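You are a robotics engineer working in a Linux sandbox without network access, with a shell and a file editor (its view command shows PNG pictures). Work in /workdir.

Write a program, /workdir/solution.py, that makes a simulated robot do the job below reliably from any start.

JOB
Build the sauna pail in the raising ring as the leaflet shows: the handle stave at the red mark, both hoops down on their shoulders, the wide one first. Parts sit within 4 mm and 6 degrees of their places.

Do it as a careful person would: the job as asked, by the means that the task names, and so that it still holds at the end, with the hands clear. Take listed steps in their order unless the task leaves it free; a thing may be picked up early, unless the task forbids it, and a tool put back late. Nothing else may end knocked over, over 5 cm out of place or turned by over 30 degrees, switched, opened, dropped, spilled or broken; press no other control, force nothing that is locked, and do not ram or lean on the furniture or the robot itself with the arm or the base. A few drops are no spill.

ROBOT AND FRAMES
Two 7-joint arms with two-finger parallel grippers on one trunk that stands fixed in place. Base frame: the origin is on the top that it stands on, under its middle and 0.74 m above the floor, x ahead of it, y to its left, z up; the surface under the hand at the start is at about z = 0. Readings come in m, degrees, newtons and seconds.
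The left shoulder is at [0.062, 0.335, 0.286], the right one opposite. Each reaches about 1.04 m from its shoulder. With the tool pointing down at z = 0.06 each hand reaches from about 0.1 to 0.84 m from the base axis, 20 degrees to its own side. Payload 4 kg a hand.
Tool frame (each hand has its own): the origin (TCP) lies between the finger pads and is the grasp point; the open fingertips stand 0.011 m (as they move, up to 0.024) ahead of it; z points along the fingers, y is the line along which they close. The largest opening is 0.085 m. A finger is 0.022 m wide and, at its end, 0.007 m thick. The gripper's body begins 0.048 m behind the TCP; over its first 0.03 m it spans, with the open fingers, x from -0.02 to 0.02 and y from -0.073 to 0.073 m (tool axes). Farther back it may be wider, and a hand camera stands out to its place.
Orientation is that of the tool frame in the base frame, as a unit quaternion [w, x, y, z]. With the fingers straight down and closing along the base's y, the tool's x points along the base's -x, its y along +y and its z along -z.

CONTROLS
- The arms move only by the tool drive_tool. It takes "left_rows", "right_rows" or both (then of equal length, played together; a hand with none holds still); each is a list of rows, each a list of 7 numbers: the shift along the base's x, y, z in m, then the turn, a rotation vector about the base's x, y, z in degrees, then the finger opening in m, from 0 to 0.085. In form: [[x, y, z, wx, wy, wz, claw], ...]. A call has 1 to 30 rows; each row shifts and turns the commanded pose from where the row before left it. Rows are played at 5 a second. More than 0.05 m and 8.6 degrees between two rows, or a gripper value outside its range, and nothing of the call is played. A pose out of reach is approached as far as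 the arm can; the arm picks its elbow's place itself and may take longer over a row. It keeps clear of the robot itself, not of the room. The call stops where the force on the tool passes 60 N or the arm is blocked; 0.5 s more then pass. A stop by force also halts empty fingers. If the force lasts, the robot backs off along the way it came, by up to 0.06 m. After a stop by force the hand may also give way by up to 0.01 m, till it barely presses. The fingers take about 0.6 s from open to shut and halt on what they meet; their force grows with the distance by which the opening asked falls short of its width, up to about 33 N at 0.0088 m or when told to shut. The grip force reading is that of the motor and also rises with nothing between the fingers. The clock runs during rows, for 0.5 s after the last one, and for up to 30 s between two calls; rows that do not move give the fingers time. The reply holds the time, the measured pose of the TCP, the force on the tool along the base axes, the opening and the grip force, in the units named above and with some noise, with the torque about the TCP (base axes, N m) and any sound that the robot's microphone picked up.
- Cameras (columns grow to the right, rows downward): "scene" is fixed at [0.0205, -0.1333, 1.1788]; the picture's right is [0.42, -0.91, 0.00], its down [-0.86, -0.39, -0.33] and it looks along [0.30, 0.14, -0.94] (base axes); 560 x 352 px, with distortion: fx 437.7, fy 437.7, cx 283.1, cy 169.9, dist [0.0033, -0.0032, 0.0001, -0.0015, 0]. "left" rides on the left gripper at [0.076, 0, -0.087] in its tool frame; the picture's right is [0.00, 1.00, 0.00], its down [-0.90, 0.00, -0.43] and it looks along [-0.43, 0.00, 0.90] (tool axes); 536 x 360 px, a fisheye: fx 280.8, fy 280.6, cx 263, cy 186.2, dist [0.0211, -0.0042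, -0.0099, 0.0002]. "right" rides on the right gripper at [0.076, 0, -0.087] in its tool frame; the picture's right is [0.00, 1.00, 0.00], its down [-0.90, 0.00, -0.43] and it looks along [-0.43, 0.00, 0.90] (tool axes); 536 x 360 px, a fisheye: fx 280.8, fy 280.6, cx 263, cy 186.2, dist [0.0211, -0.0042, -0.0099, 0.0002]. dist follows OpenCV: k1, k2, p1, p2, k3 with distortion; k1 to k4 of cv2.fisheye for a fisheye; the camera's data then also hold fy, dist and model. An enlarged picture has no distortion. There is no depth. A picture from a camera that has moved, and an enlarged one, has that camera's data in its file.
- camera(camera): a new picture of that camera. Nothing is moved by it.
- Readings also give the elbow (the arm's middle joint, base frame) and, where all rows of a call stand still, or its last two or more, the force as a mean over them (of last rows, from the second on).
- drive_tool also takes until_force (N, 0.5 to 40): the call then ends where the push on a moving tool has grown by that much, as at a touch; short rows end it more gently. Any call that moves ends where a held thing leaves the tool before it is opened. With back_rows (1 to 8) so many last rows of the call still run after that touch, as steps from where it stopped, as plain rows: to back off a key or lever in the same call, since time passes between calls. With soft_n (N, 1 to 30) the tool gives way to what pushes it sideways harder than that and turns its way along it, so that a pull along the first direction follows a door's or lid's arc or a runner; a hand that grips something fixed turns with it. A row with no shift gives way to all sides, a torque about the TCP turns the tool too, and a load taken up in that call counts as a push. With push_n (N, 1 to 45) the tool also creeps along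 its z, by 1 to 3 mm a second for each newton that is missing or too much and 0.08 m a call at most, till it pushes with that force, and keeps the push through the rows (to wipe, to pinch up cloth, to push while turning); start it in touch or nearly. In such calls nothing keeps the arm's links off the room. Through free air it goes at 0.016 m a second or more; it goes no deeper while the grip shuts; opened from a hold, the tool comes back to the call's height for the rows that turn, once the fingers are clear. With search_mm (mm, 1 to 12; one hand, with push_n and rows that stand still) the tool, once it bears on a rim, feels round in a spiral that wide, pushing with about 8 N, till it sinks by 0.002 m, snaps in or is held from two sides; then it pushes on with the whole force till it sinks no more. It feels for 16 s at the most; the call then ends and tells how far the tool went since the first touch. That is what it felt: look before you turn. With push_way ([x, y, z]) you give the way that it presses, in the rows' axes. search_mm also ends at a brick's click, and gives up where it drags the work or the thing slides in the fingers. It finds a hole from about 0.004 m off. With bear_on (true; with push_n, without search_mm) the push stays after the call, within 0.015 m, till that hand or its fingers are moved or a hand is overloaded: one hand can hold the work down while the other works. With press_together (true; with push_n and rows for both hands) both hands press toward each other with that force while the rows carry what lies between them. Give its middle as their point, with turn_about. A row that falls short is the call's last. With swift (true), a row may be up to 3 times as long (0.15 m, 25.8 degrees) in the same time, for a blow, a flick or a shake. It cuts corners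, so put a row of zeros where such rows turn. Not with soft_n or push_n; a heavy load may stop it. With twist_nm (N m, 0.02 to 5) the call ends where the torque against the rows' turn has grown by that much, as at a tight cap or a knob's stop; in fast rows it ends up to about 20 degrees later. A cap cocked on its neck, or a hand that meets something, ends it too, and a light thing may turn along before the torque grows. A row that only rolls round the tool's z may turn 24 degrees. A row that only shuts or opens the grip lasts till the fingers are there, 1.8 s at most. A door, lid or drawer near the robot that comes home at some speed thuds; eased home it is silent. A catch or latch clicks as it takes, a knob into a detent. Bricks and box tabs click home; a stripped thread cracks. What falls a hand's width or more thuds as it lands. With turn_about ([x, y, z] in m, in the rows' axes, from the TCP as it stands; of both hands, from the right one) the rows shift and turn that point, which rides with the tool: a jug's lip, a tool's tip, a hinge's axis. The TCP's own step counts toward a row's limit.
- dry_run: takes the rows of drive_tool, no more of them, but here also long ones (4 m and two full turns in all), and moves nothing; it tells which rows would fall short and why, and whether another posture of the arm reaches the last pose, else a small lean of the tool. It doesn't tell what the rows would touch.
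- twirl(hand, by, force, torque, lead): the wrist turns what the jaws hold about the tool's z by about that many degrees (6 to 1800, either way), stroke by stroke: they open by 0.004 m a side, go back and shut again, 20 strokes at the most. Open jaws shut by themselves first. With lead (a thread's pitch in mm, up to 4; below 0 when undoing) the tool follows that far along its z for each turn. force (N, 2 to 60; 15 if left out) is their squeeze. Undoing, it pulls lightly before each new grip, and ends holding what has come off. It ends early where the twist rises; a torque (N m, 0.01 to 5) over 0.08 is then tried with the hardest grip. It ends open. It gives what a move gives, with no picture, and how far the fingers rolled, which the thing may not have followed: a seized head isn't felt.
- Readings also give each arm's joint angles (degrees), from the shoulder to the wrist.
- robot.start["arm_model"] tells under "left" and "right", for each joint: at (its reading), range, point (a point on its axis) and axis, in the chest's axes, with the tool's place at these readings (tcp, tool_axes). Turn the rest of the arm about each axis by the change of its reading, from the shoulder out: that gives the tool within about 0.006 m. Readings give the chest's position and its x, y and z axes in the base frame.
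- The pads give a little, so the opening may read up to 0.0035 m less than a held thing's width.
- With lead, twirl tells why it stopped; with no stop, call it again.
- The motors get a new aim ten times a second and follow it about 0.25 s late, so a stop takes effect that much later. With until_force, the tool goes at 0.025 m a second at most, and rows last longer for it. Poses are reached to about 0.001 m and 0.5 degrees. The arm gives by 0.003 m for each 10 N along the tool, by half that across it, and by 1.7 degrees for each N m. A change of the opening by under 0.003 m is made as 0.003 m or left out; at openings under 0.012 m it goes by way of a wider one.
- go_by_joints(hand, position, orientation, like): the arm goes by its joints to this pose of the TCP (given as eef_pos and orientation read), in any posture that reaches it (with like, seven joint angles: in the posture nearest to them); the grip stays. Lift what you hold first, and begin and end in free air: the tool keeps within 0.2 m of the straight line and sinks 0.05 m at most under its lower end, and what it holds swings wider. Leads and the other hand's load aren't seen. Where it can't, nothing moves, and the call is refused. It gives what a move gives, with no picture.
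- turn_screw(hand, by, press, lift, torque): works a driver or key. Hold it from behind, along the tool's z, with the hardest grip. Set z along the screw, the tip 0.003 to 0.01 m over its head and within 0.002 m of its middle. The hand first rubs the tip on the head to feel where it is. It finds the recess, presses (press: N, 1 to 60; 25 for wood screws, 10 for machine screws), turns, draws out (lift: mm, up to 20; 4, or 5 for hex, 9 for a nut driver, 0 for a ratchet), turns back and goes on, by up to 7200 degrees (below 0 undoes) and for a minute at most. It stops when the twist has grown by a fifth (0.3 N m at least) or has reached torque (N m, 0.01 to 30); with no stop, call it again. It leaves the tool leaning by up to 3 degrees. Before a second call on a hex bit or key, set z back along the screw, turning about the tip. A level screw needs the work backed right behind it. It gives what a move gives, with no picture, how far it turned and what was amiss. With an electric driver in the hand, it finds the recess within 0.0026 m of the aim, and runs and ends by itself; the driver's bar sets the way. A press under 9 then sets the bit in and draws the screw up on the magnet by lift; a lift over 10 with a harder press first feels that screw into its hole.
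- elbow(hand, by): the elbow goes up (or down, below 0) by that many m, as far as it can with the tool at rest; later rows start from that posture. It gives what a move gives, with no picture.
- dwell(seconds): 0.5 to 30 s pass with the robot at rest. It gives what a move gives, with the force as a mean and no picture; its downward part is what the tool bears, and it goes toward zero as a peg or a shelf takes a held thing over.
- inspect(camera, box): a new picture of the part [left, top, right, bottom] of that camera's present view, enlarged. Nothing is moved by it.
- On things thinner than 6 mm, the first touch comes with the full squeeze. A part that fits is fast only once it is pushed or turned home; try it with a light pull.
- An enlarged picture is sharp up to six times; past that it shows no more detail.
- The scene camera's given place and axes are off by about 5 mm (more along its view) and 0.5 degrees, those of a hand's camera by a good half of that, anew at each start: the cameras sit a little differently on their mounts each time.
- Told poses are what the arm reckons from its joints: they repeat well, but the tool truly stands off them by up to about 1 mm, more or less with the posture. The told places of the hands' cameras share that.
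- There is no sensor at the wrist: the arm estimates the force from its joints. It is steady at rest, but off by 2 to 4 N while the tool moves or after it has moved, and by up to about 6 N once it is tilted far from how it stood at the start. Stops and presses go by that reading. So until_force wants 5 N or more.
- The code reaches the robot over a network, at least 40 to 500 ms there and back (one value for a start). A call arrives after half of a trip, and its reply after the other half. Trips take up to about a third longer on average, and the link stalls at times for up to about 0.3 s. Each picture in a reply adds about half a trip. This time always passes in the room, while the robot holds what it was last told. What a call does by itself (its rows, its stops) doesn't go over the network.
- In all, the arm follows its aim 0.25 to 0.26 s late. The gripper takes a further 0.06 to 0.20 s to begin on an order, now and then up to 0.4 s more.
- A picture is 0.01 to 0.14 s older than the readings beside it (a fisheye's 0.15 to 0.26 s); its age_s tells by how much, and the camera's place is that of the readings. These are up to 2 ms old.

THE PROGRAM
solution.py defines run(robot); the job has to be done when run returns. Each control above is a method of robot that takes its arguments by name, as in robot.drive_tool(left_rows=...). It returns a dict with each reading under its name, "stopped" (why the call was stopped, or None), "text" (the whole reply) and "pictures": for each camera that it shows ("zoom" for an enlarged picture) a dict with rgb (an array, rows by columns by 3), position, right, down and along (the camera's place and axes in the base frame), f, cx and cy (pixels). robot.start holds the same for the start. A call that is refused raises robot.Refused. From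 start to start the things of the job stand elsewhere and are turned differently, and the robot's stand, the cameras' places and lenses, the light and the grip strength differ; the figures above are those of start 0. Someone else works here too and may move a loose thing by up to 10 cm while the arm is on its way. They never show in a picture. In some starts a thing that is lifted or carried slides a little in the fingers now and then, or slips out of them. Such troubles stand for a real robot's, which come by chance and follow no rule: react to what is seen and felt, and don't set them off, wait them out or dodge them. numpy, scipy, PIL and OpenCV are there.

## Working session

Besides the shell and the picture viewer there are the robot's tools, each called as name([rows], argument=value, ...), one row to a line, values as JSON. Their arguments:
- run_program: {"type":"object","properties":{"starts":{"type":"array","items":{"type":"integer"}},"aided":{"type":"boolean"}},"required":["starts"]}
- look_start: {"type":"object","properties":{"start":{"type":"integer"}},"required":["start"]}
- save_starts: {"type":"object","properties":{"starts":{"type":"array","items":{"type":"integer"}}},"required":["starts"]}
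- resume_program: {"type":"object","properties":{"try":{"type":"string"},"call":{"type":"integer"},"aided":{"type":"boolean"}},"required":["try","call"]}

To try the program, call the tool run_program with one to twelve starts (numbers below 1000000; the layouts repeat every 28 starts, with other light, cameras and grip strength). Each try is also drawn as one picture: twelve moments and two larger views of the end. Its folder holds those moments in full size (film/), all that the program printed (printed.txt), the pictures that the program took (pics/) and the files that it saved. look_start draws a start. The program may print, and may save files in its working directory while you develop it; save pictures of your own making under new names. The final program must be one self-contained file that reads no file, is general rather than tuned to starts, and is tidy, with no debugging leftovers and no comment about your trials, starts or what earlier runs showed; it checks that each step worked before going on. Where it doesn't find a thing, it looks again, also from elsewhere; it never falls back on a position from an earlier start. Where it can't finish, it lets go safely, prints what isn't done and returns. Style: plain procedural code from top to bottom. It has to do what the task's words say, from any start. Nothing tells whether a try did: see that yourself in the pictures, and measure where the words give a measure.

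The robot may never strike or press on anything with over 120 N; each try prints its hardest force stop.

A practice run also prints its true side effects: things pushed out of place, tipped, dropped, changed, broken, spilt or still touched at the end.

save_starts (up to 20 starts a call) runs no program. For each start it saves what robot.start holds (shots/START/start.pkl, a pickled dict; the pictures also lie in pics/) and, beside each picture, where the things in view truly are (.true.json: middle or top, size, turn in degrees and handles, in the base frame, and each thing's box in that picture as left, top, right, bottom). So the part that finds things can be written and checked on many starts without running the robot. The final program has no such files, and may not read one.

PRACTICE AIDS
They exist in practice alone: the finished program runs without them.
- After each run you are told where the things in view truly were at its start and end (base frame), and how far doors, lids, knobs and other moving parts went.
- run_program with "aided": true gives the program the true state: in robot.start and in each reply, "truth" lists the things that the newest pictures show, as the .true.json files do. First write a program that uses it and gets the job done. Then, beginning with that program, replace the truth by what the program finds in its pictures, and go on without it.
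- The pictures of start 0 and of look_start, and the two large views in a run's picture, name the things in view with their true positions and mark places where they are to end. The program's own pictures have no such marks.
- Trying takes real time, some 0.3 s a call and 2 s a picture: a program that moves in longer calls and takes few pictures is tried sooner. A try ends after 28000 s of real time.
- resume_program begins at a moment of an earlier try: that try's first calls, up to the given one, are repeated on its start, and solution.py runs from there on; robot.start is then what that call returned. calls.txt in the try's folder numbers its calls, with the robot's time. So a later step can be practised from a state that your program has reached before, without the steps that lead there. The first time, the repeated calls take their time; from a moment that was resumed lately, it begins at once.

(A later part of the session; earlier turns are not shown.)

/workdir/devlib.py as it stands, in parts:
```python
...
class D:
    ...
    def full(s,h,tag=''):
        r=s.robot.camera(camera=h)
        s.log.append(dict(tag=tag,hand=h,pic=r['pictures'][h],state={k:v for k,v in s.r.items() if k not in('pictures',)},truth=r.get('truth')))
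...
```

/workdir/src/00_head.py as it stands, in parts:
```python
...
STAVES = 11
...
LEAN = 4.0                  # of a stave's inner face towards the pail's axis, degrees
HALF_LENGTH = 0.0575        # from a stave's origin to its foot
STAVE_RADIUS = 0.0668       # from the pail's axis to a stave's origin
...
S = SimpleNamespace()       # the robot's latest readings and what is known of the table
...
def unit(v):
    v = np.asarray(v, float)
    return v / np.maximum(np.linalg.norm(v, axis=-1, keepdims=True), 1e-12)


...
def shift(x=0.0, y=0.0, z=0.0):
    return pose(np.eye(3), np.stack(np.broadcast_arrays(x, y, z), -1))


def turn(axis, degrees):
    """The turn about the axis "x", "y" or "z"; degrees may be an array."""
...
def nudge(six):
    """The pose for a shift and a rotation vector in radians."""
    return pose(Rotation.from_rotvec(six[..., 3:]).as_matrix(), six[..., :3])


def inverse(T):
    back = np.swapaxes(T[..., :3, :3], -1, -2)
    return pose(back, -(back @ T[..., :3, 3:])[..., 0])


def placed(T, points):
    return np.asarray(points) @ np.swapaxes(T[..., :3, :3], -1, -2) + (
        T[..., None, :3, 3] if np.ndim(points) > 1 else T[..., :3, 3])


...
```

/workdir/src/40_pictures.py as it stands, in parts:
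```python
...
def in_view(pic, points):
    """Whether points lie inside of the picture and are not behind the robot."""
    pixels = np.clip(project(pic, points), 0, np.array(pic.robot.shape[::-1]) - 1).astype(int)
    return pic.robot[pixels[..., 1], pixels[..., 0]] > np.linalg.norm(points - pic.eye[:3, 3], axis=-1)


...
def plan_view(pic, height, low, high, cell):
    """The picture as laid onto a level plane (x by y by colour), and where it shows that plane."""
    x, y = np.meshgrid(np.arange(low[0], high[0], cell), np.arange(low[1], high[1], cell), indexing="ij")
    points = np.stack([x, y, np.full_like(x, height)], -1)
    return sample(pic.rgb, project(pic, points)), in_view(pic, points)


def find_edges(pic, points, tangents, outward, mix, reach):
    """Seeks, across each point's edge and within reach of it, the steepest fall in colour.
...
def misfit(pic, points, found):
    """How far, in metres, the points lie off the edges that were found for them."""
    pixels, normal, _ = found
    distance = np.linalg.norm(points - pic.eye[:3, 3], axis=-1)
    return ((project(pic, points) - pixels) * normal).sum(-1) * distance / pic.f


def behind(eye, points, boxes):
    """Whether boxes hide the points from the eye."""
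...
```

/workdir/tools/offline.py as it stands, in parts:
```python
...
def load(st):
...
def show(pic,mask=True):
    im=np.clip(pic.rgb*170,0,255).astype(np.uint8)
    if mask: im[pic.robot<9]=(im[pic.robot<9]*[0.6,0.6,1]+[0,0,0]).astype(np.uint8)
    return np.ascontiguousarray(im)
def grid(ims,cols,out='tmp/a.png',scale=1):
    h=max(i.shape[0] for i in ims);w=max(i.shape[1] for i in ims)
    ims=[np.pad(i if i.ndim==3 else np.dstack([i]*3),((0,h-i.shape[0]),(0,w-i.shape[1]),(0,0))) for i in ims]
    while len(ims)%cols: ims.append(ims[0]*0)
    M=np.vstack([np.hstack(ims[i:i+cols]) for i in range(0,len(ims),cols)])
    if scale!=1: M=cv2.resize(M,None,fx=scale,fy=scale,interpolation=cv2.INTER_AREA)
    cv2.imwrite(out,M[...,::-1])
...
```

```bash
cd /workdir && cat src/50_ring.py tmp/drv_collect.py tools/offline.py tools/mfit.py
```

```text
# ---------------------------------------------------------------- the raising ring

def ring_edges():
    """The bottom's rim, the groove's outer rim, the screws and the red mark, which lies along x."""
    grey = np.ones(3) / 3
    parts = [polygon_edges(circle(0.0634 / np.cos(np.pi / STAVES), 0.031, STAVES, SECTOR / 2), 0.004, grey),
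             polygon_edges(circle(0.077, 0.031, 60), 0.01, -grey),
             polygon_edges(np.array([(0.0805, 0, 0.0323), (0.0984, -0.013, 0.0323), (0.0984, 0.013, 0.0323)]),
                           0.003, [0.7, -0.7, 0])]
    parts += [polygon_edges(circle(0.0037, 0, 10) + screw, 0.01, [0, 0.5, 0.5])
              for screw in circle(0.091, RING_TOP, 3, 60)]
    return np.vstack(parts)


def spot_ring(pic):
    """The ring's rough pose: a pale disc within a dark groove, with a red mark beside it."""
    low, cell = np.array([0.0, -0.6]), 0.002
    plan, shown = plan_view(pic, RING_TOP, low, [0.7, 0.6], cell)
    radius = np.hypot(*np.mgrid[-50:51, -50:51]) * cell
    zones = [(radius > a) & (radius < b) for a, b in ((0.045, 0.06), (0.066, 0.075), (0.081, 0.098))]
    blue = np.log(plan[..., 2] + 0.05)
    disc, groove, rim = (cv2.filter2D(blue, -1, zone / zone.sum()) for zone in zones)
    covered = cv2.filter2D(shown.astype(np.float32), -1, zones[2] / zones[2].sum()) > 0.9
    score = np.minimum(disc - rim, 2 * (rim - groove)) * covered
    centre = low + cell * np.array(np.unravel_index(score.argmax(), score.shape))
    colours = sample(pic.rgb, project(pic, circle(0.092, RING_TOP, 360) + np.r_[centre, 0])) + 0.05
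    red = ndimage.uniform_filter1d(np.log(colours[:, 0] / colours[:, 1]), 9, mode="wrap")
    if score.max() < 0.3 or red.max() - np.median(red) < 0.25:
        return None
    return shift(*centre) @ turn("z", float(red.argmax()))


def ring_matches(pic, ring, reach, hiders=()):
    edges = ring_edges()
    edges = edges[~behind(pic.eye[:3, 3], placed(ring, edges[:, 0]), hiders)]
    spin = ring[:3, :3].T
    return edges[:, 0], find_edges(pic, placed(ring, edges[:, 0]), edges[:, 1] @ spin, edges[:, 2] @ spin,
                                   edges[:, 3], reach)


def calibrate(pics):
    """Fits the ring's pose and how each camera sits on its mount to pictures of the ring."""
    rough = S.ring
    spread = np.r_[0.01, 0.01, 0.1, np.tile([0.003] * 3 + [0.005] * 3, 2), [0.0004] * (3 * len(pics))]

    def misfits(values, matches):
        S.ring = shift(values[0], values[1]) @ rough @ turn("z", np.degrees(values[2]))
        S.mount_error = {"left": nudge(values[3:9]), "right": nudge(values[9:15])}
        parts = [values / spread * 0.002]
        for pic, slack in zip(pics, values[15:].reshape(-1, 3)):
            pic.eye = shift(*slack) @ pic.told @ S.mount_error[pic.hand]
        for pic, (points, found) in zip(pics, matches):
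            parts.append(misfit(pic, placed(S.ring, points), found) * np.clip(found[2] / 0.08, 0, 1))
        return np.concatenate(parts)

    values = np.zeros(len(spread))
    for reach in (0.007, 0.005, 0.003, 0.0015, 0.001):
        matches = [ring_matches(pic, S.ring, reach) for pic in pics]
        scale = np.r_[np.full(len(values), 1.0), np.full(sum(len(m[0]) for m in matches), reach / 4)]
        values = least_squares(lambda v: softened(misfits(v, matches), scale), values,
                               x_scale=spread, max_nfev=8).x
        left = misfits(values, matches)[len(values):]
    return np.median(np.abs(left[left != 0]))


def softened(errors, scale):
    """Errors whose squares grow but slowly beyond the scale."""
    return np.sign(errors) * scale * np.sqrt(np.log1p((errors / scale)**2))


def find_ring():
    """Finds the ring, and with its help how the hand cameras truly sit."""
    for hand, x, y in (("right", 0.28, -0.02), ("left", 0.28, 0.15), ("right", 0.33, -0.2), ("left", 0.4, 0.0)):
        park(OTHER[hand])
        pic = look(hand, np.array([x, y, 0.0]), upward([0, 15, 15, 15, 15], [0, 0, 90, 180, 270]), 0.56, 0.36)
        S.ring = None if pic is None else spot_ring(pic)
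        if S.ring is not None:
            break
    else:
        raise Setback("the raising ring is not to be seen")
    pics, centre = [], placed(S.ring, [0, 0, RING_TOP])
    for hand in (hand, OTHER[hand]):
        park(OTHER[hand])
        side = 90 if hand == "left" else -90
        for tilt, heading, distance, roll in ((5, 0, 0.4, 0), (25, side, 0.46, 3), (25, 180, 0.46, 6), (20, 0, 0.44, 9)):
            poses = viewpoints(hand, centre, upward([[tilt], [tilt / 2]], [heading, heading - 40, heading + 40]), distance)
            costs = np.arange(6)[:, None] * 0.3 + 0.8 * np.abs((np.arange(12) - roll + 6) % 12 - 6)
            best = choose(hand, poses.reshape(-1, 1, 4, 4), costs.ravel(), carried_balls(hand), obstacles(),
                          standing_arm(OTHER[hand]))
            if best is not None:
                travel(hand, best[1][0])
                pics.append(snap(hand, centre, 0.115))
    if calibrate(pics) > 0.0005:
        raise Setback("the raising ring does not look as it should")


import pickle
def carried_balls(hand): return hand_balls(S.claw[hand])
def obstacles():
    if S.leaflet is None: return [(shift(0.5,0,0.0),np.array([1.0,1.5,RAIL_TOP-0.01]))]
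    return [(shift(0.5,0,0.0),np.array([1.0,1.5,0.125])),S.leaflet,(S.ring@shift(0,0.7,0),np.array([1,0.16,RAIL_TOP])),(S.ring@shift(0.6,0,0),np.array([0.17,1,RAIL_TOP]))]
def park(hand):
    side=1 if hand=='left' else -1
    poses=shift(0.36,0.5*side,0.45)@turn('z',np.arange(0,360,30.))@turn('y',180)
    b=choose(hand,poses[:,None],np.zeros(12),carried_balls(hand),obstacles(),standing_arm(OTHER[hand]))
    travel(hand,b[1][0])
def begin(robot):
    S.robot=robot; S.arms={h:arm_model(h) for h in HANDS}; S.tool={};S.joints={};S.width={};S.force={};S.aim={}
    S.claw={h:OPEN for h in HANDS}; S.random=np.random.default_rng(0); S.leaflet=None
    note(robot.start)
    S.mount={};S.mount_error={h:np.eye(4) for h in HANDS}
    for h in HANDS:
        m=robot.start['arm_model'][h]
        S.mount[h]=inverse(pose(np.array(m['tool_axes']).T,robot.start[h+'_eef_pos']))@camera_pose(robot.start['pictures'][h])
LOG=[];TAG=['ring']
_develop=develop
def develop(hand,raw,balls):
    LOG.append(dict(tag=TAG[0],hand=hand,raw=raw,balls=balls,tool=dict(S.tool),joints=dict(S.joints))); return _develop(hand,raw,balls)
def run(robot):
    begin(robot); t0=time.time()

    try:
        find_ring()
        print('ring',S.ring[:3,3],np.degrees(np.arctan2(S.ring[1,0],S.ring[0,0])),{h:difference(np.eye(4),S.mount_error[h]).round(4) for h in HANDS},time.time()-t0)
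        truth=robot.start['truth']
        lf=[t for t in truth if t['name']=='leaflet'][0]
        S.leaflet=(shift(*lf['centre'])@turn('z',lf['yaw']),np.array(lf['size'])/2)
        for hand in HANDS:
            side=1 if hand=='left' else -1
            park(OTHER[hand]); TAG[0]='survey'
            for hd in (0,120,240):
                look(hand,placed(S.ring,[0,0.3*side,0]),upward([[22],[12]],[hd,hd-25,hd+25]),0.62,0.36,np.arange(6)*0.5)
            for k,t in enumerate(truth):
                if 'leaflet' not in t['name'] and (t['centre'][1]-S.ring[1,3])*side>0 and (t['tilt'] not in (0,95) or k%3==0 or t['centre'][2]==0.058):
                    TAG[0]='close%d'%k; c=np.array(t['centre'])
                    hds=np.arange(0,360,30.)
                    p=look(hand,c,upward([[8],[20],[30]],hds),0.3,0.115,np.repeat([0,0.5,1],12))
                    if p is None: print('no view',t); continue
                    d=upward([[15],[25],[35]],hds); ang=np.degrees(np.arccos(d@unit(p.eye[:3,3]-c)))
                    look(hand,c,d,0.3,0.115,np.abs(ang-32)/6)
    except Setback as e: print('SETBACK',e)
    print('time',time.time()-t0,len(LOG))
    pickle.dump(dict(log=LOG,truth=robot.start['truth'],start={k:v for k,v in robot.start.items()}),open('data.pkl','wb'))
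import pickle,glob,sys,os
os.chdir('/workdir')
for f in sorted(glob.glob('src/*.py')): exec(compile(open(f).read(),f,'exec'))
np.set_printoptions(precision=4,suppress=True,linewidth=170)
def load(st):
    D=pickle.load(open(f'data/{st}.pkl','rb'))
    S.robot=SimpleNamespace(start=D['start']); S.mount_error={h:np.eye(4) for h in HANDS}; S.random=np.random.default_rng(0)
    S.arms={h:arm_model(h) for h in HANDS}
    c=f'data/{st}.cal'
    if os.path.exists(c): S.ring,S.mount_error=pickle.load(open(c,'rb'))
    else:
        pics=[develop(l['hand'],l['raw'],l['balls']) for l in D['log'] if l['tag']=='ring']
        S.ring=spot_ring(pics[0]); print('cal',calibrate(pics[1:])); pickle.dump((S.ring,S.mount_error),open(c,'wb'))
    P={}
    for l in D['log']: P.setdefault(l['tag'],[]).append(develop(l['hand'],l['raw'],l['balls']))
    return P,D['truth']
def show(pic,mask=True):
    im=np.clip(pic.rgb*170,0,255).astype(np.uint8)
    if mask: im[pic.robot<9]=(im[pic.robot<9]*[0.6,0.6,1]+[0,0,0]).astype(np.uint8)
    return np.ascontiguousarray(im)
def grid(ims,cols,out='tmp/a.png',scale=1):
    h=max(i.shape[0] for i in ims);w=max(i.shape[1] for i in ims)
    ims=[np.pad(i if i.ndim==3 else np.dstack([i]*3),((0,h-i.shape[0]),(0,w-i.shape[1]),(0,0))) for i in ims]
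    while len(ims)%cols: ims.append(ims[0]*0)
    M=np.vstack([np.hstack(ims[i:i+cols]) for i in range(0,len(ims),cols)])
    if scale!=1: M=cv2.resize(M,None,fx=scale,fy=scale,interpolation=cv2.INTER_AREA)
    cv2.imwrite(out,M[...,::-1])
STARTS=[0,1,2,4,5,7,9,10,12,13]
import numpy as np, cv2, pickle
from scipy.spatial.transform import Rotation as Rot
from scipy.optimize import least_squares
from scipy.ndimage import map_coordinates
def pose(r,h):
    q=r[h+'_orientation']; return np.array(r[h+'_eef_pos']), Rot.from_quat([q[1],q[2],q[3],q[0]]).as_matrix()
def camR(pic):
    R=np.c_[pic['right'],pic['down'],pic['along']]; u,s,v=np.linalg.svd(R); return u@v
def proj(pic,P,corr=np.zeros(6)):
    R=camR(pic); c=(np.asarray(P)-pic['position'])@R
    c=Rot.from_rotvec(corr[3:]).inv().apply(c-corr[:3])
    return c[...,:2]/c[...,2:]*pic['f']+[pic['cx'],pic['cy']]
def ray(pic,uv):
    return camR(pic)@np.array([(uv[0]-pic['cx'])/pic['f'],(uv[1]-pic['cy'])/pic['f'],1])
def onz(pic,uv,z):
    d=ray(pic,uv); return pic['position']+d*(z-pic['position'][2])/d[2]
def tri(obs):
    A=np.zeros((3,3));b=np.zeros(3)
    for pic,uv in obs:
        d=ray(pic,uv); d/=np.linalg.norm(d); M=np.eye(3)-np.outer(d,d); A+=M;b+=M@pic['position']
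    return np.linalg.solve(A,b)
def search(img,uv,nrm,rng,sig=0.7,sign=0):
    t=np.arange(-rng-1,rng+1.01,0.5)
    pts=uv[:,None,:]+t[None,:,None]*nrm[:,None,:]
    im=cv2.GaussianBlur(img.astype(np.float32),(0,0),sig)
    pr=np.stack([map_coordinates(im[...,c],[pts[...,1],pts[...,0]],order=1,mode='nearest') for c in range(3)],-1)
    g=pr[:,2:]-pr[:,:-2]; t=t[1:-1]
    m=np.linalg.norm(g,axis=-1)
    if np.any(sign): m=np.where(g.sum(-1)*np.asarray(sign).reshape(-1,1)>=0,m,0)
    k=np.clip(np.argmax(m*np.exp(-0.5*(t/rng)**2),1),1,len(t)-2); i=np.arange(len(k))
    a,b,c=m[i,k-1],m[i,k],m[i,k+1]
    off=t[k]+0.5*np.clip(0.5*(a-c)/np.minimum(a-2*b+c,-1e-6),-1,1)
    ok=(uv>3).all(1)&(uv[:,0]<img.shape[1]-4)&(uv[:,1]<img.shape[0]-4)
    return off,b*ok
from scipy.spatial import ConvexHull
def convex(V):
    H=ConvexHull(V); eq=H.equations; planes=[];fid=[]
    for e in eq:
        for k,p in enumerate(planes):
            if p[:3]@e[:3]>0.99995: fid.append(k);break
        else: fid.append(len(planes)); planes.append(e)
    E={}
    for i,(sx,nb) in enumerate(zip(H.simplices,H.neighbors)):
        for k in range(3):
            if fid[i]!=fid[nb[k]]: E[tuple(sorted(np.delete(sx,k)))]=(fid[i],fid[nb[k]])
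    return dict(V=V,P=np.array(planes),E=np.array(list(E.keys())),F=np.array(list(E.values())))
def hit(S,eye,X,shrink=0.0):
    d=X-eye; num=-(S['P'][:,:3]@eye+S['P'][:,3]+shrink); den=d@S['P'][:,:3].T
    t=num/np.where(np.abs(den)<1e-12,1e-12,den)
    t0=np.where(den<0,t,-np.inf).max(1); t1=np.where(den>=0,t,np.inf).min(1)
    return np.where(t0<t1,t0,np.inf)
def samples(solids,eye,step=0.002,crease=True):
    out=[]
    for k,S in enumerate(solids):
        front=S['P'][:,:3]@eye+S['P'][:,3]>0
        for (i,j),(f,g) in zip(S['E'],S['F']):
            sil=front[f]!=front[g]
            if not sil and not(crease and front[f] and S['P'][f,:3]@S['P'][g,:3]<0.85): continue
            n=int(np.linalg.norm(S['V'][i]-S['V'][j])/step)
            if n<1: continue
            t=(np.arange(n)+0.5)/n; X=S['V'][i]+t[:,None]*(S['V'][j]-S['V'][i])
            th=np.full(n,np.inf)
            for m,O in enumerate(solids):
                if m!=k: th=np.minimum(th,hit(O,eye,X,-0.00002))
            for tt,h in zip(t,th):
                if h>0.9995: out.append((k,i,j,tt,sil and np.isinf(h)))
    return out
```

```bash
cd /workdir && cat > tmp/v1.py <<'E'
exec(open('tools/offline.py').read())
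P,truth=load(5)
for k,t in enumerate(truth): print(k,t)
print(P.keys(), P['survey'][0].rgb.shape,P['survey'][0].f)
grid([show(p) for p in P['survey']],3)
E
python3 tmp/v1.py; ls runs runs/*|head -60
```

```text
0 {'name': 'handle stave', 'centre': [0.299, 0.393, 0.005], 'size': [0.021, 0.043, 0.187], 'yaw': -156.0, 'tilt': 95, 'foot_top_z': [-0.014, 0.024]}
1 {'name': 'pail stave', 'centre': [0.085, 0.176, 0.006], 'size': [0.019, 0.043, 0.115], 'yaw': 4.0, 'tilt': 87, 'foot_top_z': [-0.006, 0.019]}
2 {'name': 'pail stave', 'centre': [0.356, 0.144, 0.006], 'size': [0.019, 0.043, 0.115], 'yaw': -79.0, 'tilt': 87, 'foot_top_z': [-0.006, 0.019]}
3 {'name': 'pail stave', 'centre': [0.223, 0.168, 0.023], 'size': [0.019, 0.043, 0.115], 'yaw': -179.0, 'tilt': 69, 'foot_top_z': [-0.006, 0.052]}
4 {'name': 'pail stave', 'centre': [0.191, 0.081, 0.007], 'size': [0.019, 0.043, 0.115], 'yaw': 66.0, 'tilt': 95, 'foot_top_z': [-0.008, 0.023]}
5 {'name': 'pail stave', 'centre': [0.246, -0.007, 0.034], 'size': [0.019, 0.043, 0.115], 'yaw': 98.0, 'tilt': 56, 'foot_top_z': [-0.006, 0.075]}
6 {'name': 'pail stave', 'centre': [0.408, -0.233, 0.007], 'size': [0.019, 0.043, 0.115], 'yaw': 107.0, 'tilt': 95, 'foot_top_z': [-0.008, 0.023]}
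7 {'name': 'pail stave', 'centre': [0.263, -0.296, 0.032], 'size': [0.019, 0.043, 0.115], 'yaw': -147.0, 'tilt': 86, 'foot_top_z': [0.018, 0.045]}
8 {'name': 'pail stave', 'centre': [0.285, -0.397, 0.066], 'size': [0.019, 0.043, 0.115], 'yaw': -90.0, 'tilt': 0, 'foot_top_z': [0.008, 0.123]}
9 {'name': 'pail stave', 'centre': [0.228, -0.435, 0.007], 'size': [0.019, 0.043, 0.115], 'yaw': -136.0, 'tilt': 95, 'foot_top_z': [-0.008, 0.023]}
10 {'name': 'pail stave', 'centre': [0.378, -0.556, 0.007], 'size': [0.019, 0.043, 0.115], 'yaw': 49.0, 'tilt': 95, 'foot_top_z': [-0.008, 0.023]}
11 {'name': 'wide hoop', 'centre': [0.451, 0.22, 0.011], 'size': [0.157, 0.155, 0.022], 'yaw': -113.0, 'tilt': 0, 'foot_top_z': [0.0, 0.022]}
12 {'name': 'narrow hoop', 'centre': [0.438, -0.418, 0.007], 'size': [0.147, 0.145, 0.014], 'yaw': -96.0, 'tilt': 0, 'foot_top_z': [0.0, 0.014]}
13 {'name': 'leaflet', 'centre': [0.599, -0.11, 0.133], 'size': [0.42, 0.193, 0.265], 'yaw': -90.0, 'tilt': 0, 'foot_top_z': [0.0, 0.265]}
dict_keys(['ring', 'survey', 'close0', 'close1', 'close2', 'close3', 'close5', 'close6', 'close7', 'close9', 'close12']) (536, 536, 3) 386.5
runs:
002_start1
003_start0
004_start0
005_start0
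006_start0
007_start1
007_start10
007_start12
007_start13
007_start2
007_start4
007_start5
007_start7
007_start9

runs/002_start1:
pics

runs/003_start0:
calls.txt
film
film.png
pics
printed.txt
solution.py

runs/004_start0:
calls.txt
film
film.png
log.pkl
pics
printed.txt
solution.py

runs/005_start0:
data.pkl
film
film.png
pics
printed.txt
solution.py

runs/006_start0:
calls.txt
data.pkl
film
film.png
pics
printed.txt
solution.py

runs/007_start1:
calls.txt
data.pkl
film
film.png
pics
printed.txt
```

View /workdir/tmp/a.png

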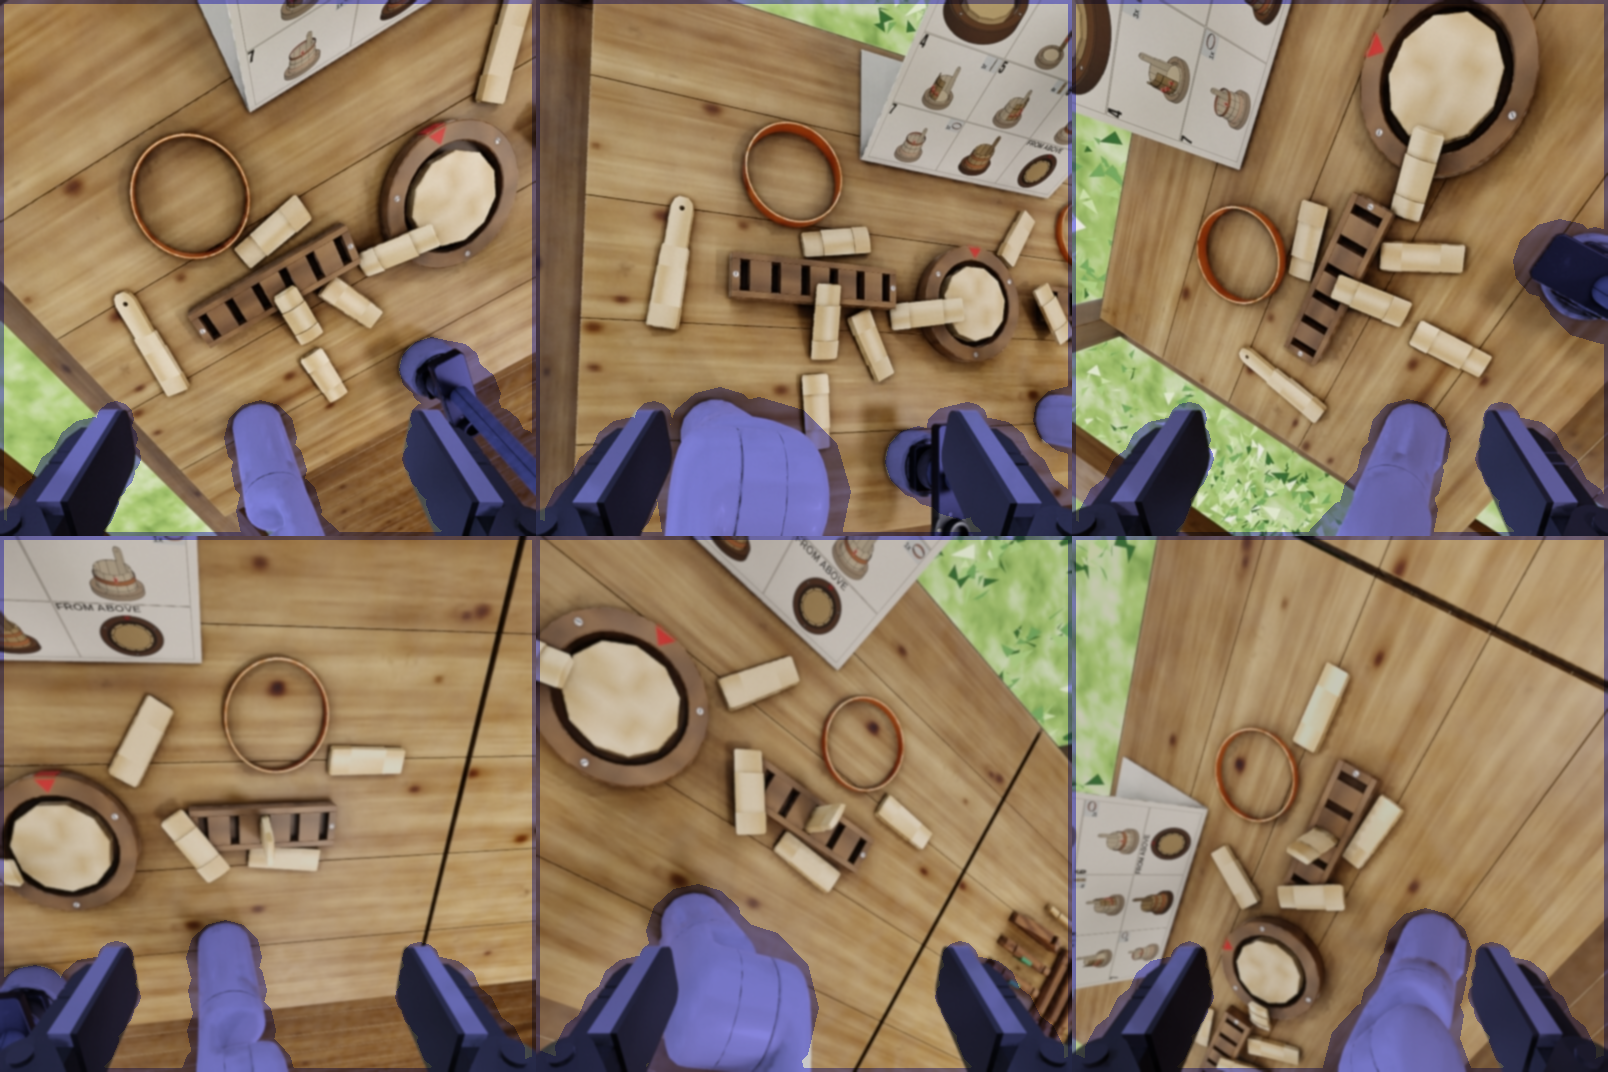

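View /workdir/start0/pics/000_scene.png

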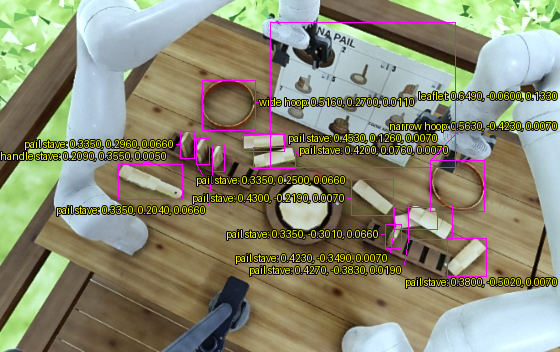

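```bash
cd /workdir && cat tmp/stavefit.py && cat > tmp/v1.py <<'E'
exec(open('tools/offline.py').read())
ims=[]
for st in (5,13,9):
    P,truth=load(st)
    for tag in [t for t in P if t.startswith('close')][:2]:
        ims+=[show(p) for p in P[tag]]
grid(ims,4,scale=0.9)
E
python3 tmp/v1.py
```

```text
import sys; sys.path.insert(0,'tools')
from mfit import *
L=pickle.load(open('tmp/log004.pkl','rb')); C,corrR=pickle.load(open('tmp/ring004.pkl','rb'))
names='a0 s z1 z2 H R1 R1b R2 R2b R3 R3b g cbz cbi cbo cbg ctz cti cto ctg'.split()
p0=np.array([64.5,0.07,29.5,84,115,75.5,75.5,73.5,70.5,68.5,66.5,0.1,3.5,2,2,1.5,4,1,2,1.])
def sect(a,R,g,z):
    h=np.pi/11; he=h-g/R
    return [(a,s*(a*np.tan(h)-g),z) for s in(1,-1)]+[(R*np.cos(t),R*np.sin(t),z) for t in np.linspace(-he,he,5)]
def model(v):
    a0,s,z1,z2,H,R1,R1b,R2,R2b,R3,R3b,g,cbz,cbi,cbo,cbg,ctz,cti,cto,ctg=v
    a=lambda z:a0-s*z
    A=sect(a0+cbi,R1-cbo,g+cbg,0)+sect(a(cbz),R1,g,cbz)+sect(a(z1),R1b,g,z1)
    B=sect(a(z1),R2,g,z1)+sect(a(z2),R2b,g,z2)
    D=sect(a(z2),R3,g,z2)+sect(a(H-ctz),R3b,g,H-ctz)+sect(a(H)+cti,R3b-cto,g+ctg,H)
    return [(np.array(x)-[66,0,57.5])/1000 for x in(A,B,D)]
views=[15,17,18,20,9]
# per-view pose
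def init(i):
    if i==9: return np.r_[0.335,-0.301,0.0655,Rot.from_euler('z',-90,degrees=True).as_rotvec()]
    p,R=pose(L[i]['state'],'right'); Rd=np.diag([-1,1,-1.])
    return np.r_[p+[0,0,-0.045],(Rot.from_matrix(R@Rd.T)*Rot.from_euler('yz',[3.5,-90],degrees=True)).as_rotvec()]
poses=np.array([init(i) for i in views]); v=p0.copy()
def pj(i,ps,X): return proj(L[i]['pic'],Rot.from_rotvec(ps[3:]).apply(X)+ps[:3],corrR if i==9 else np.zeros(6))
for it,rng in enumerate([25,20,14,10,7,5,5,5,4,4,3,3,2.5]):
    V=model(v); S=[convex(x) for x in V]; obs=[]
    for i,ps in zip(views,poses):
        pic=L[i]['pic']; eye=Rot.from_rotvec(ps[3:]).inv().apply(pic['position']-ps[:3])
        sm=samples(S,eye,0.001,crease=it>3)
        if it<4: sm=[s for s in sm if s[4]]
        off=np.cumsum([0]+[len(x) for x in V]); I=np.array([off[s[0]]+s[1] for s in sm]);J=np.array([off[s[0]]+s[2] for s in sm]);t=np.array([s[3] for s in sm])[:,None]
        W=np.vstack(V); X=W[I]*(1-t)+W[J]*t
        keep=np.ones(len(X),bool)
        if i in(17,18,20) and it<6: keep=X[:,2]<0.019
        if i==15: keep=~((np.abs(X[:,1])<0.014)&(X[:,2]>0.015))
        I,J,t,X=I[keep],J[keep],t[keep],X[keep]
        uv=pj(i,ps,X); d=pj(i,ps,W[J])-pj(i,ps,W[I]); n=np.c_[d[:,1],-d[:,0]]; n/=np.linalg.norm(n,axis=1)[:,None]
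        o,m=search(pic['rgb'],uv,n,rng,1.0); w=np.clip(m/12,0,1)*(m>3)
        obs.append((I,J,t,uv+o[:,None]*n,n,w))
    def res(x):
        vv=x[:len(v)]; W=np.vstack(model(vv)); r=[]
        for k,(i,(I,J,t,q,n,w)) in enumerate(zip(views,obs)):
            ps=x[len(v)+6*k:][:6]
            r.append(((pj(i,ps,W[I]*(1-t)+W[J]*t)-q)*n).sum(1)*w)
            r.append((ps[:3]-init(i)[:3])/(0.002 if i!=9 else 0.0003))
        sg=np.array([2,1e-4,2,2,.03,2,2,2,2,2,2,.01,1,1,1,1,1,1,1,1])*(0.01 if it<3 else 1)
        return np.concatenate(r+[(vv-p0)/sg])
    s=least_squares(res,np.r_[v,poses.ravel()],loss='soft_l1',f_scale=0.5,x_scale='jac',max_nfev=15)
    v=s.x[:len(v)]; poses=s.x[len(v):].reshape(-1,6)
print(dict(zip(names,v.round(3).tolist()))); print(np.median(np.abs(s.fun)))
for i,ps in zip(views,poses): print(i,(ps[:3]*1000).round(1),Rot.from_rotvec(ps[3:]).as_euler('ZYX',degrees=True).round(2))
ims=[]
V=model(v); S=[convex(x) for x in V]
for i,ps in zip(views,poses):
    pic=L[i]['pic']; eye=Rot.from_rotvec(ps[3:]).inv().apply(pic['position']-ps[:3])
    im=cv2.resize(pic['rgb'],None,fx=2,fy=2,interpolation=cv2.INTER_CUBIC)
    for k,a,b,t,sil in samples(S,eye,0.001):
        uv=pj(i,ps,V[k][a]*(1-t)+V[k][b]*t)*2+0.5; cv2.circle(im,tuple(np.round(uv).astype(int)),0,(0,0,255) if sil else (255,0,0),-1)
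    ims.append(im[:,320:800] if i!=9 else im[:,420:800])
cv2.imwrite('tmp/a.png',np.hstack([ims[0],ims[1][:,50:],ims[2][:,100:400],ims[4]])[...,::-1])
```

View /workdir/tmp/a.png

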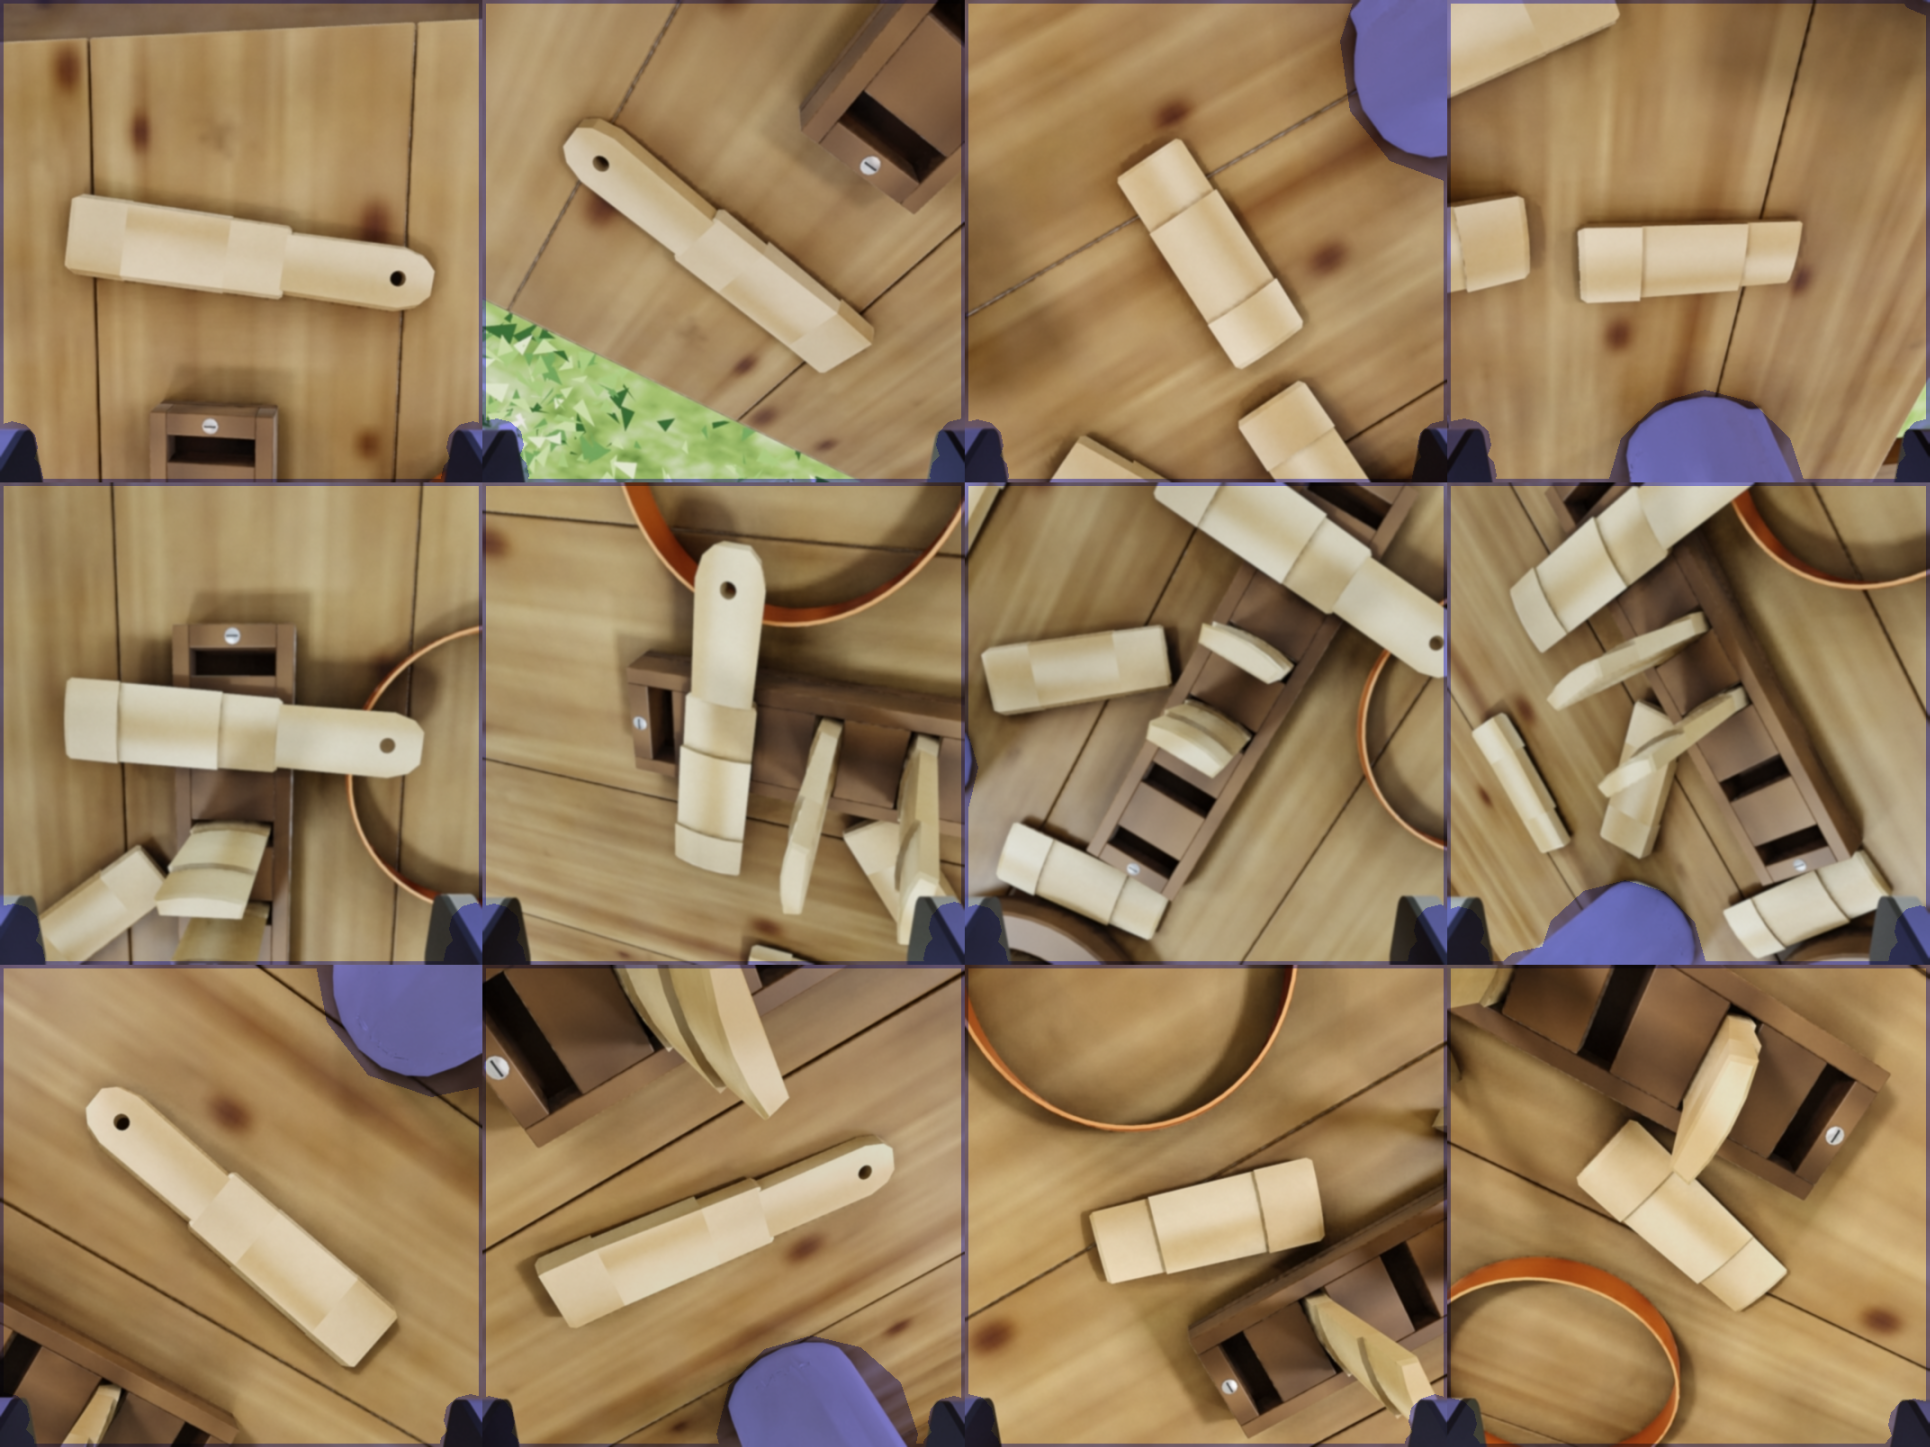

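```bash
cd /workdir && cat > src/60_staves.py <<'E'
# ---------------------------------------------------------------- the staves' shape
# A stave's frame has z along its inner face from foot to top, and x pointing out of the pail.

SEATED = shift(STAVE_RADIUS, 0, HALF_LENGTH) @ turn("y", -LEAN)
TURNED_OVER = np.array([np.eye(4), turn("z", 180), turn("x", 180), turn("y", 180)])
NECK = dict(inner=58.0, outer=66.5, slope=0.0, w0=15.5, w1=15.5, w2=13.0, w3=6.0, z1=173.0, z2=182.0, z3=187.0)


def body_section(z, radius, chamfer=0.0, inset=0.0):
    """Corners of a stave's cross-section, in millimetres from the pail's axis and its foot."""
    inner, half = 65.3 - 0.07 * z + chamfer, np.pi / STAVES
    corners = [(inner, side * (inner * np.tan(half) - 0.1 - inset), z) for side in (1, -1)]
    return corners + [(radius * np.cos(a), radius * np.sin(a), z)
                      for a in np.linspace(-1, 1, 5) * (half - (0.1 + inset) / radius)]


def neck_section(z, half_width):
    return [(x - NECK["slope"] * (z - 115), y, z) for x in (NECK["inner"], NECK["outer"]) for y in (-half_width, half_width)]


def stave_shape(handle):
    """A stave's convex pieces, and points along its edges with their tangents and faces' normals."""
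    pieces = [body_section(0, 75.0, 1.5, 2.5) + body_section(3.5, 76.5) + body_section(29.8, 76.5),
              body_section(29.8, 74.2) + body_section(84, 71.8),
              body_section(84, 69.1) + body_section(112, 67.5) + body_section(115, 65.2, 1.0, 1.0)]
    if handle:
        pieces.append(neck_section(115, NECK["w0"]) + neck_section(NECK["z1"], NECK["w1"]) + neck_section(NECK["z2"], NECK["w2"]) + neck_section(NECK["z3"], NECK["w3"]))
    planes, edges = [], []
    for piece in pieces:
        corners = placed(inverse(SEATED), np.array(piece) / 1000)
        hull = ConvexHull(corners)
        planes.append(hull.equations)
        for face, k in np.argwhere(hull.neighbors > np.arange(len(hull.neighbors))[:, None]):
            normals = hull.equations[[face, hull.neighbors[face, k]], :3]
            a, b = corners[np.delete(hull.simplices[face], k)]
            count = int(np.linalg.norm(b - a) / 0.003 + 0.3) * int(normals[0] @ normals[1] < 0.999)
            edges += [[a + (b - a) * (n + 0.5) / count, unit(b - a), *normals] for n in range(count)]
    return SimpleNamespace(planes=planes, edges=np.array(edges))


def entry(shape, eye, points):
    """At what share of the way to each point the line of sight enters the shape (its own frame)."""
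    first = np.full(len(points), np.inf)
    for planes in shape.planes:
        rate = (points - eye) @ planes[:, :3].T
        at = -(planes[:, :3] @ eye + planes[:, 3] + 0.00005) / np.where(rate == 0, 1e-12, rate)
        enter, leave = np.where(rate < 0, at, 0).max(1), np.where(rate < 0, np.inf, at).min(1)
        first = np.where(enter < leave, np.minimum(first, enter), first)
    return first


def stave_edges(pic, shape, T, hiders):
    """The edges that show in a picture: rows of point, tangent and outward way; and which are outline."""
    eye, edges = placed(inverse(T), pic.eye[:3, 3]), shape.edges
    front = (edges[:, 2:] * unit(eye - edges[:, :1])).sum(-1)
    rim = front[:, 0] * front[:, 1] < 0
    sharp = (front.min(1) > 0.15) & ((edges[:, 2] * edges[:, 3]).sum(1) < 0.6)
    edges, rim = edges[rim | sharp], rim[rim | sharp]
    met, points = entry(shape, eye, edges[:, 0]), placed(T, edges[:, 0])
    shown = (met > 1) & in_view(pic, points) & ~behind(pic.eye[:3, 3], points, hiders)
    rows = np.stack([edges[:, 0], edges[:, 1], edges[:, 2] + edges[:, 3]], 1)
    return rows[shown], (rim & np.isinf(met))[shown]


def fit_stave(pics, shape, guess, reaches, hiders=(), carriers=None, slack=(0.01, 0.3)):
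    """Fits a stave's pose to the edges in the pictures; returns it with the share of edges met.

    With carriers (a pose for each picture) the stave's pose is taken relative to these."""
    carriers = [np.eye(4)] * len(pics) if carriers is None else carriers
    stiffness, moved = np.diag(np.repeat(0.001 / np.array(slack), 3)**2), np.zeros(6)
    for reach in reaches:
        rates, errors, weights = [], [], []
        for pic, carrier in zip(pics, carriers):
            T = carrier @ guess
            edges, outline = stave_edges(pic, shape, T, hiders)
            if len(edges):
                points, spin = placed(T, edges[:, 0]), T[:3, :3]
                mix = np.outer(outline & (reach > 0.0025), [0.2, 0.3, 0.5])
                found = find_edges(pic, points, edges[:, 1] @ spin.T, edges[:, 2] @ spin.T, mix, reach)
                error = misfit(pic, points, found)
                slope = np.stack([misfit(pic, points + 1e-5 * way, found) - error for way in spin.T], 1) / 1e-5
                rates.append(np.c_[slope, np.cross(edges[:, 0], slope)])
                errors.append(error)
                weights.append(np.clip(found[2] / 0.1, 0, 1) * np.where(outline | (reach < 0.0025), 1, 0.2))
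        if not rates:
            return guess, 0.0
        rates, errors, weights = np.vstack(rates), np.concatenate(errors), np.concatenate(weights)
        step = np.zeros(6)
        for _ in range(4):
            trust = weights / (1 + ((errors + rates @ step) / (0.4 * reach))**2)
            step = -np.linalg.solve(rates.T * trust @ rates + stiffness, rates.T * trust @ errors + stiffness @ moved)
        guess, moved = guess @ nudge(step), moved + step
    return guess, np.sum(weights * np.exp(-((errors + rates @ step) / (0.5 * reach))**2)) / (len(errors) + 20)
E
cat > tmp/v2.py <<'E'
exec(open('tools/offline.py').read())
ims=[]
for st in (0,5,9,13):
    P,truth=load(st)
    for half in (0,1):
        pics=P['survey'][3*half:3*half+3]
        lo=np.array([-0.05,S.ring[1,3]-0.65*half]);hi=np.array([0.65,lo[1]+0.65])
        row=[]
        for z in (0.012,0.119):
            v=[]
            for p in pics:
                pl,sh=plan_view(p,z,lo,hi,0.002); b=np.log(pl[...,2]+0.02); b-=np.median(b[sh]); v.append(np.where(sh,b,np.nan))
            v=np.array(v); m=np.nanmean(v,0) if z<0.1 else np.nanmin(v,0)
            row.append(np.clip(np.nan_to_num(m)*200+80,0,255).astype(np.uint8)[::-1,::-1])
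        ims+=row
grid(ims,4)
E
python3 tmp/v2.py 2>&1 | grep -v Warn | tail -3
```

```text
  v=np.array(v); m=np.nanmean(v,0) if z<0.1 else np.nanmin(v,0)
  v=np.array(v); m=np.nanmean(v,0) if z<0.1 else np.nanmin(v,0)
```

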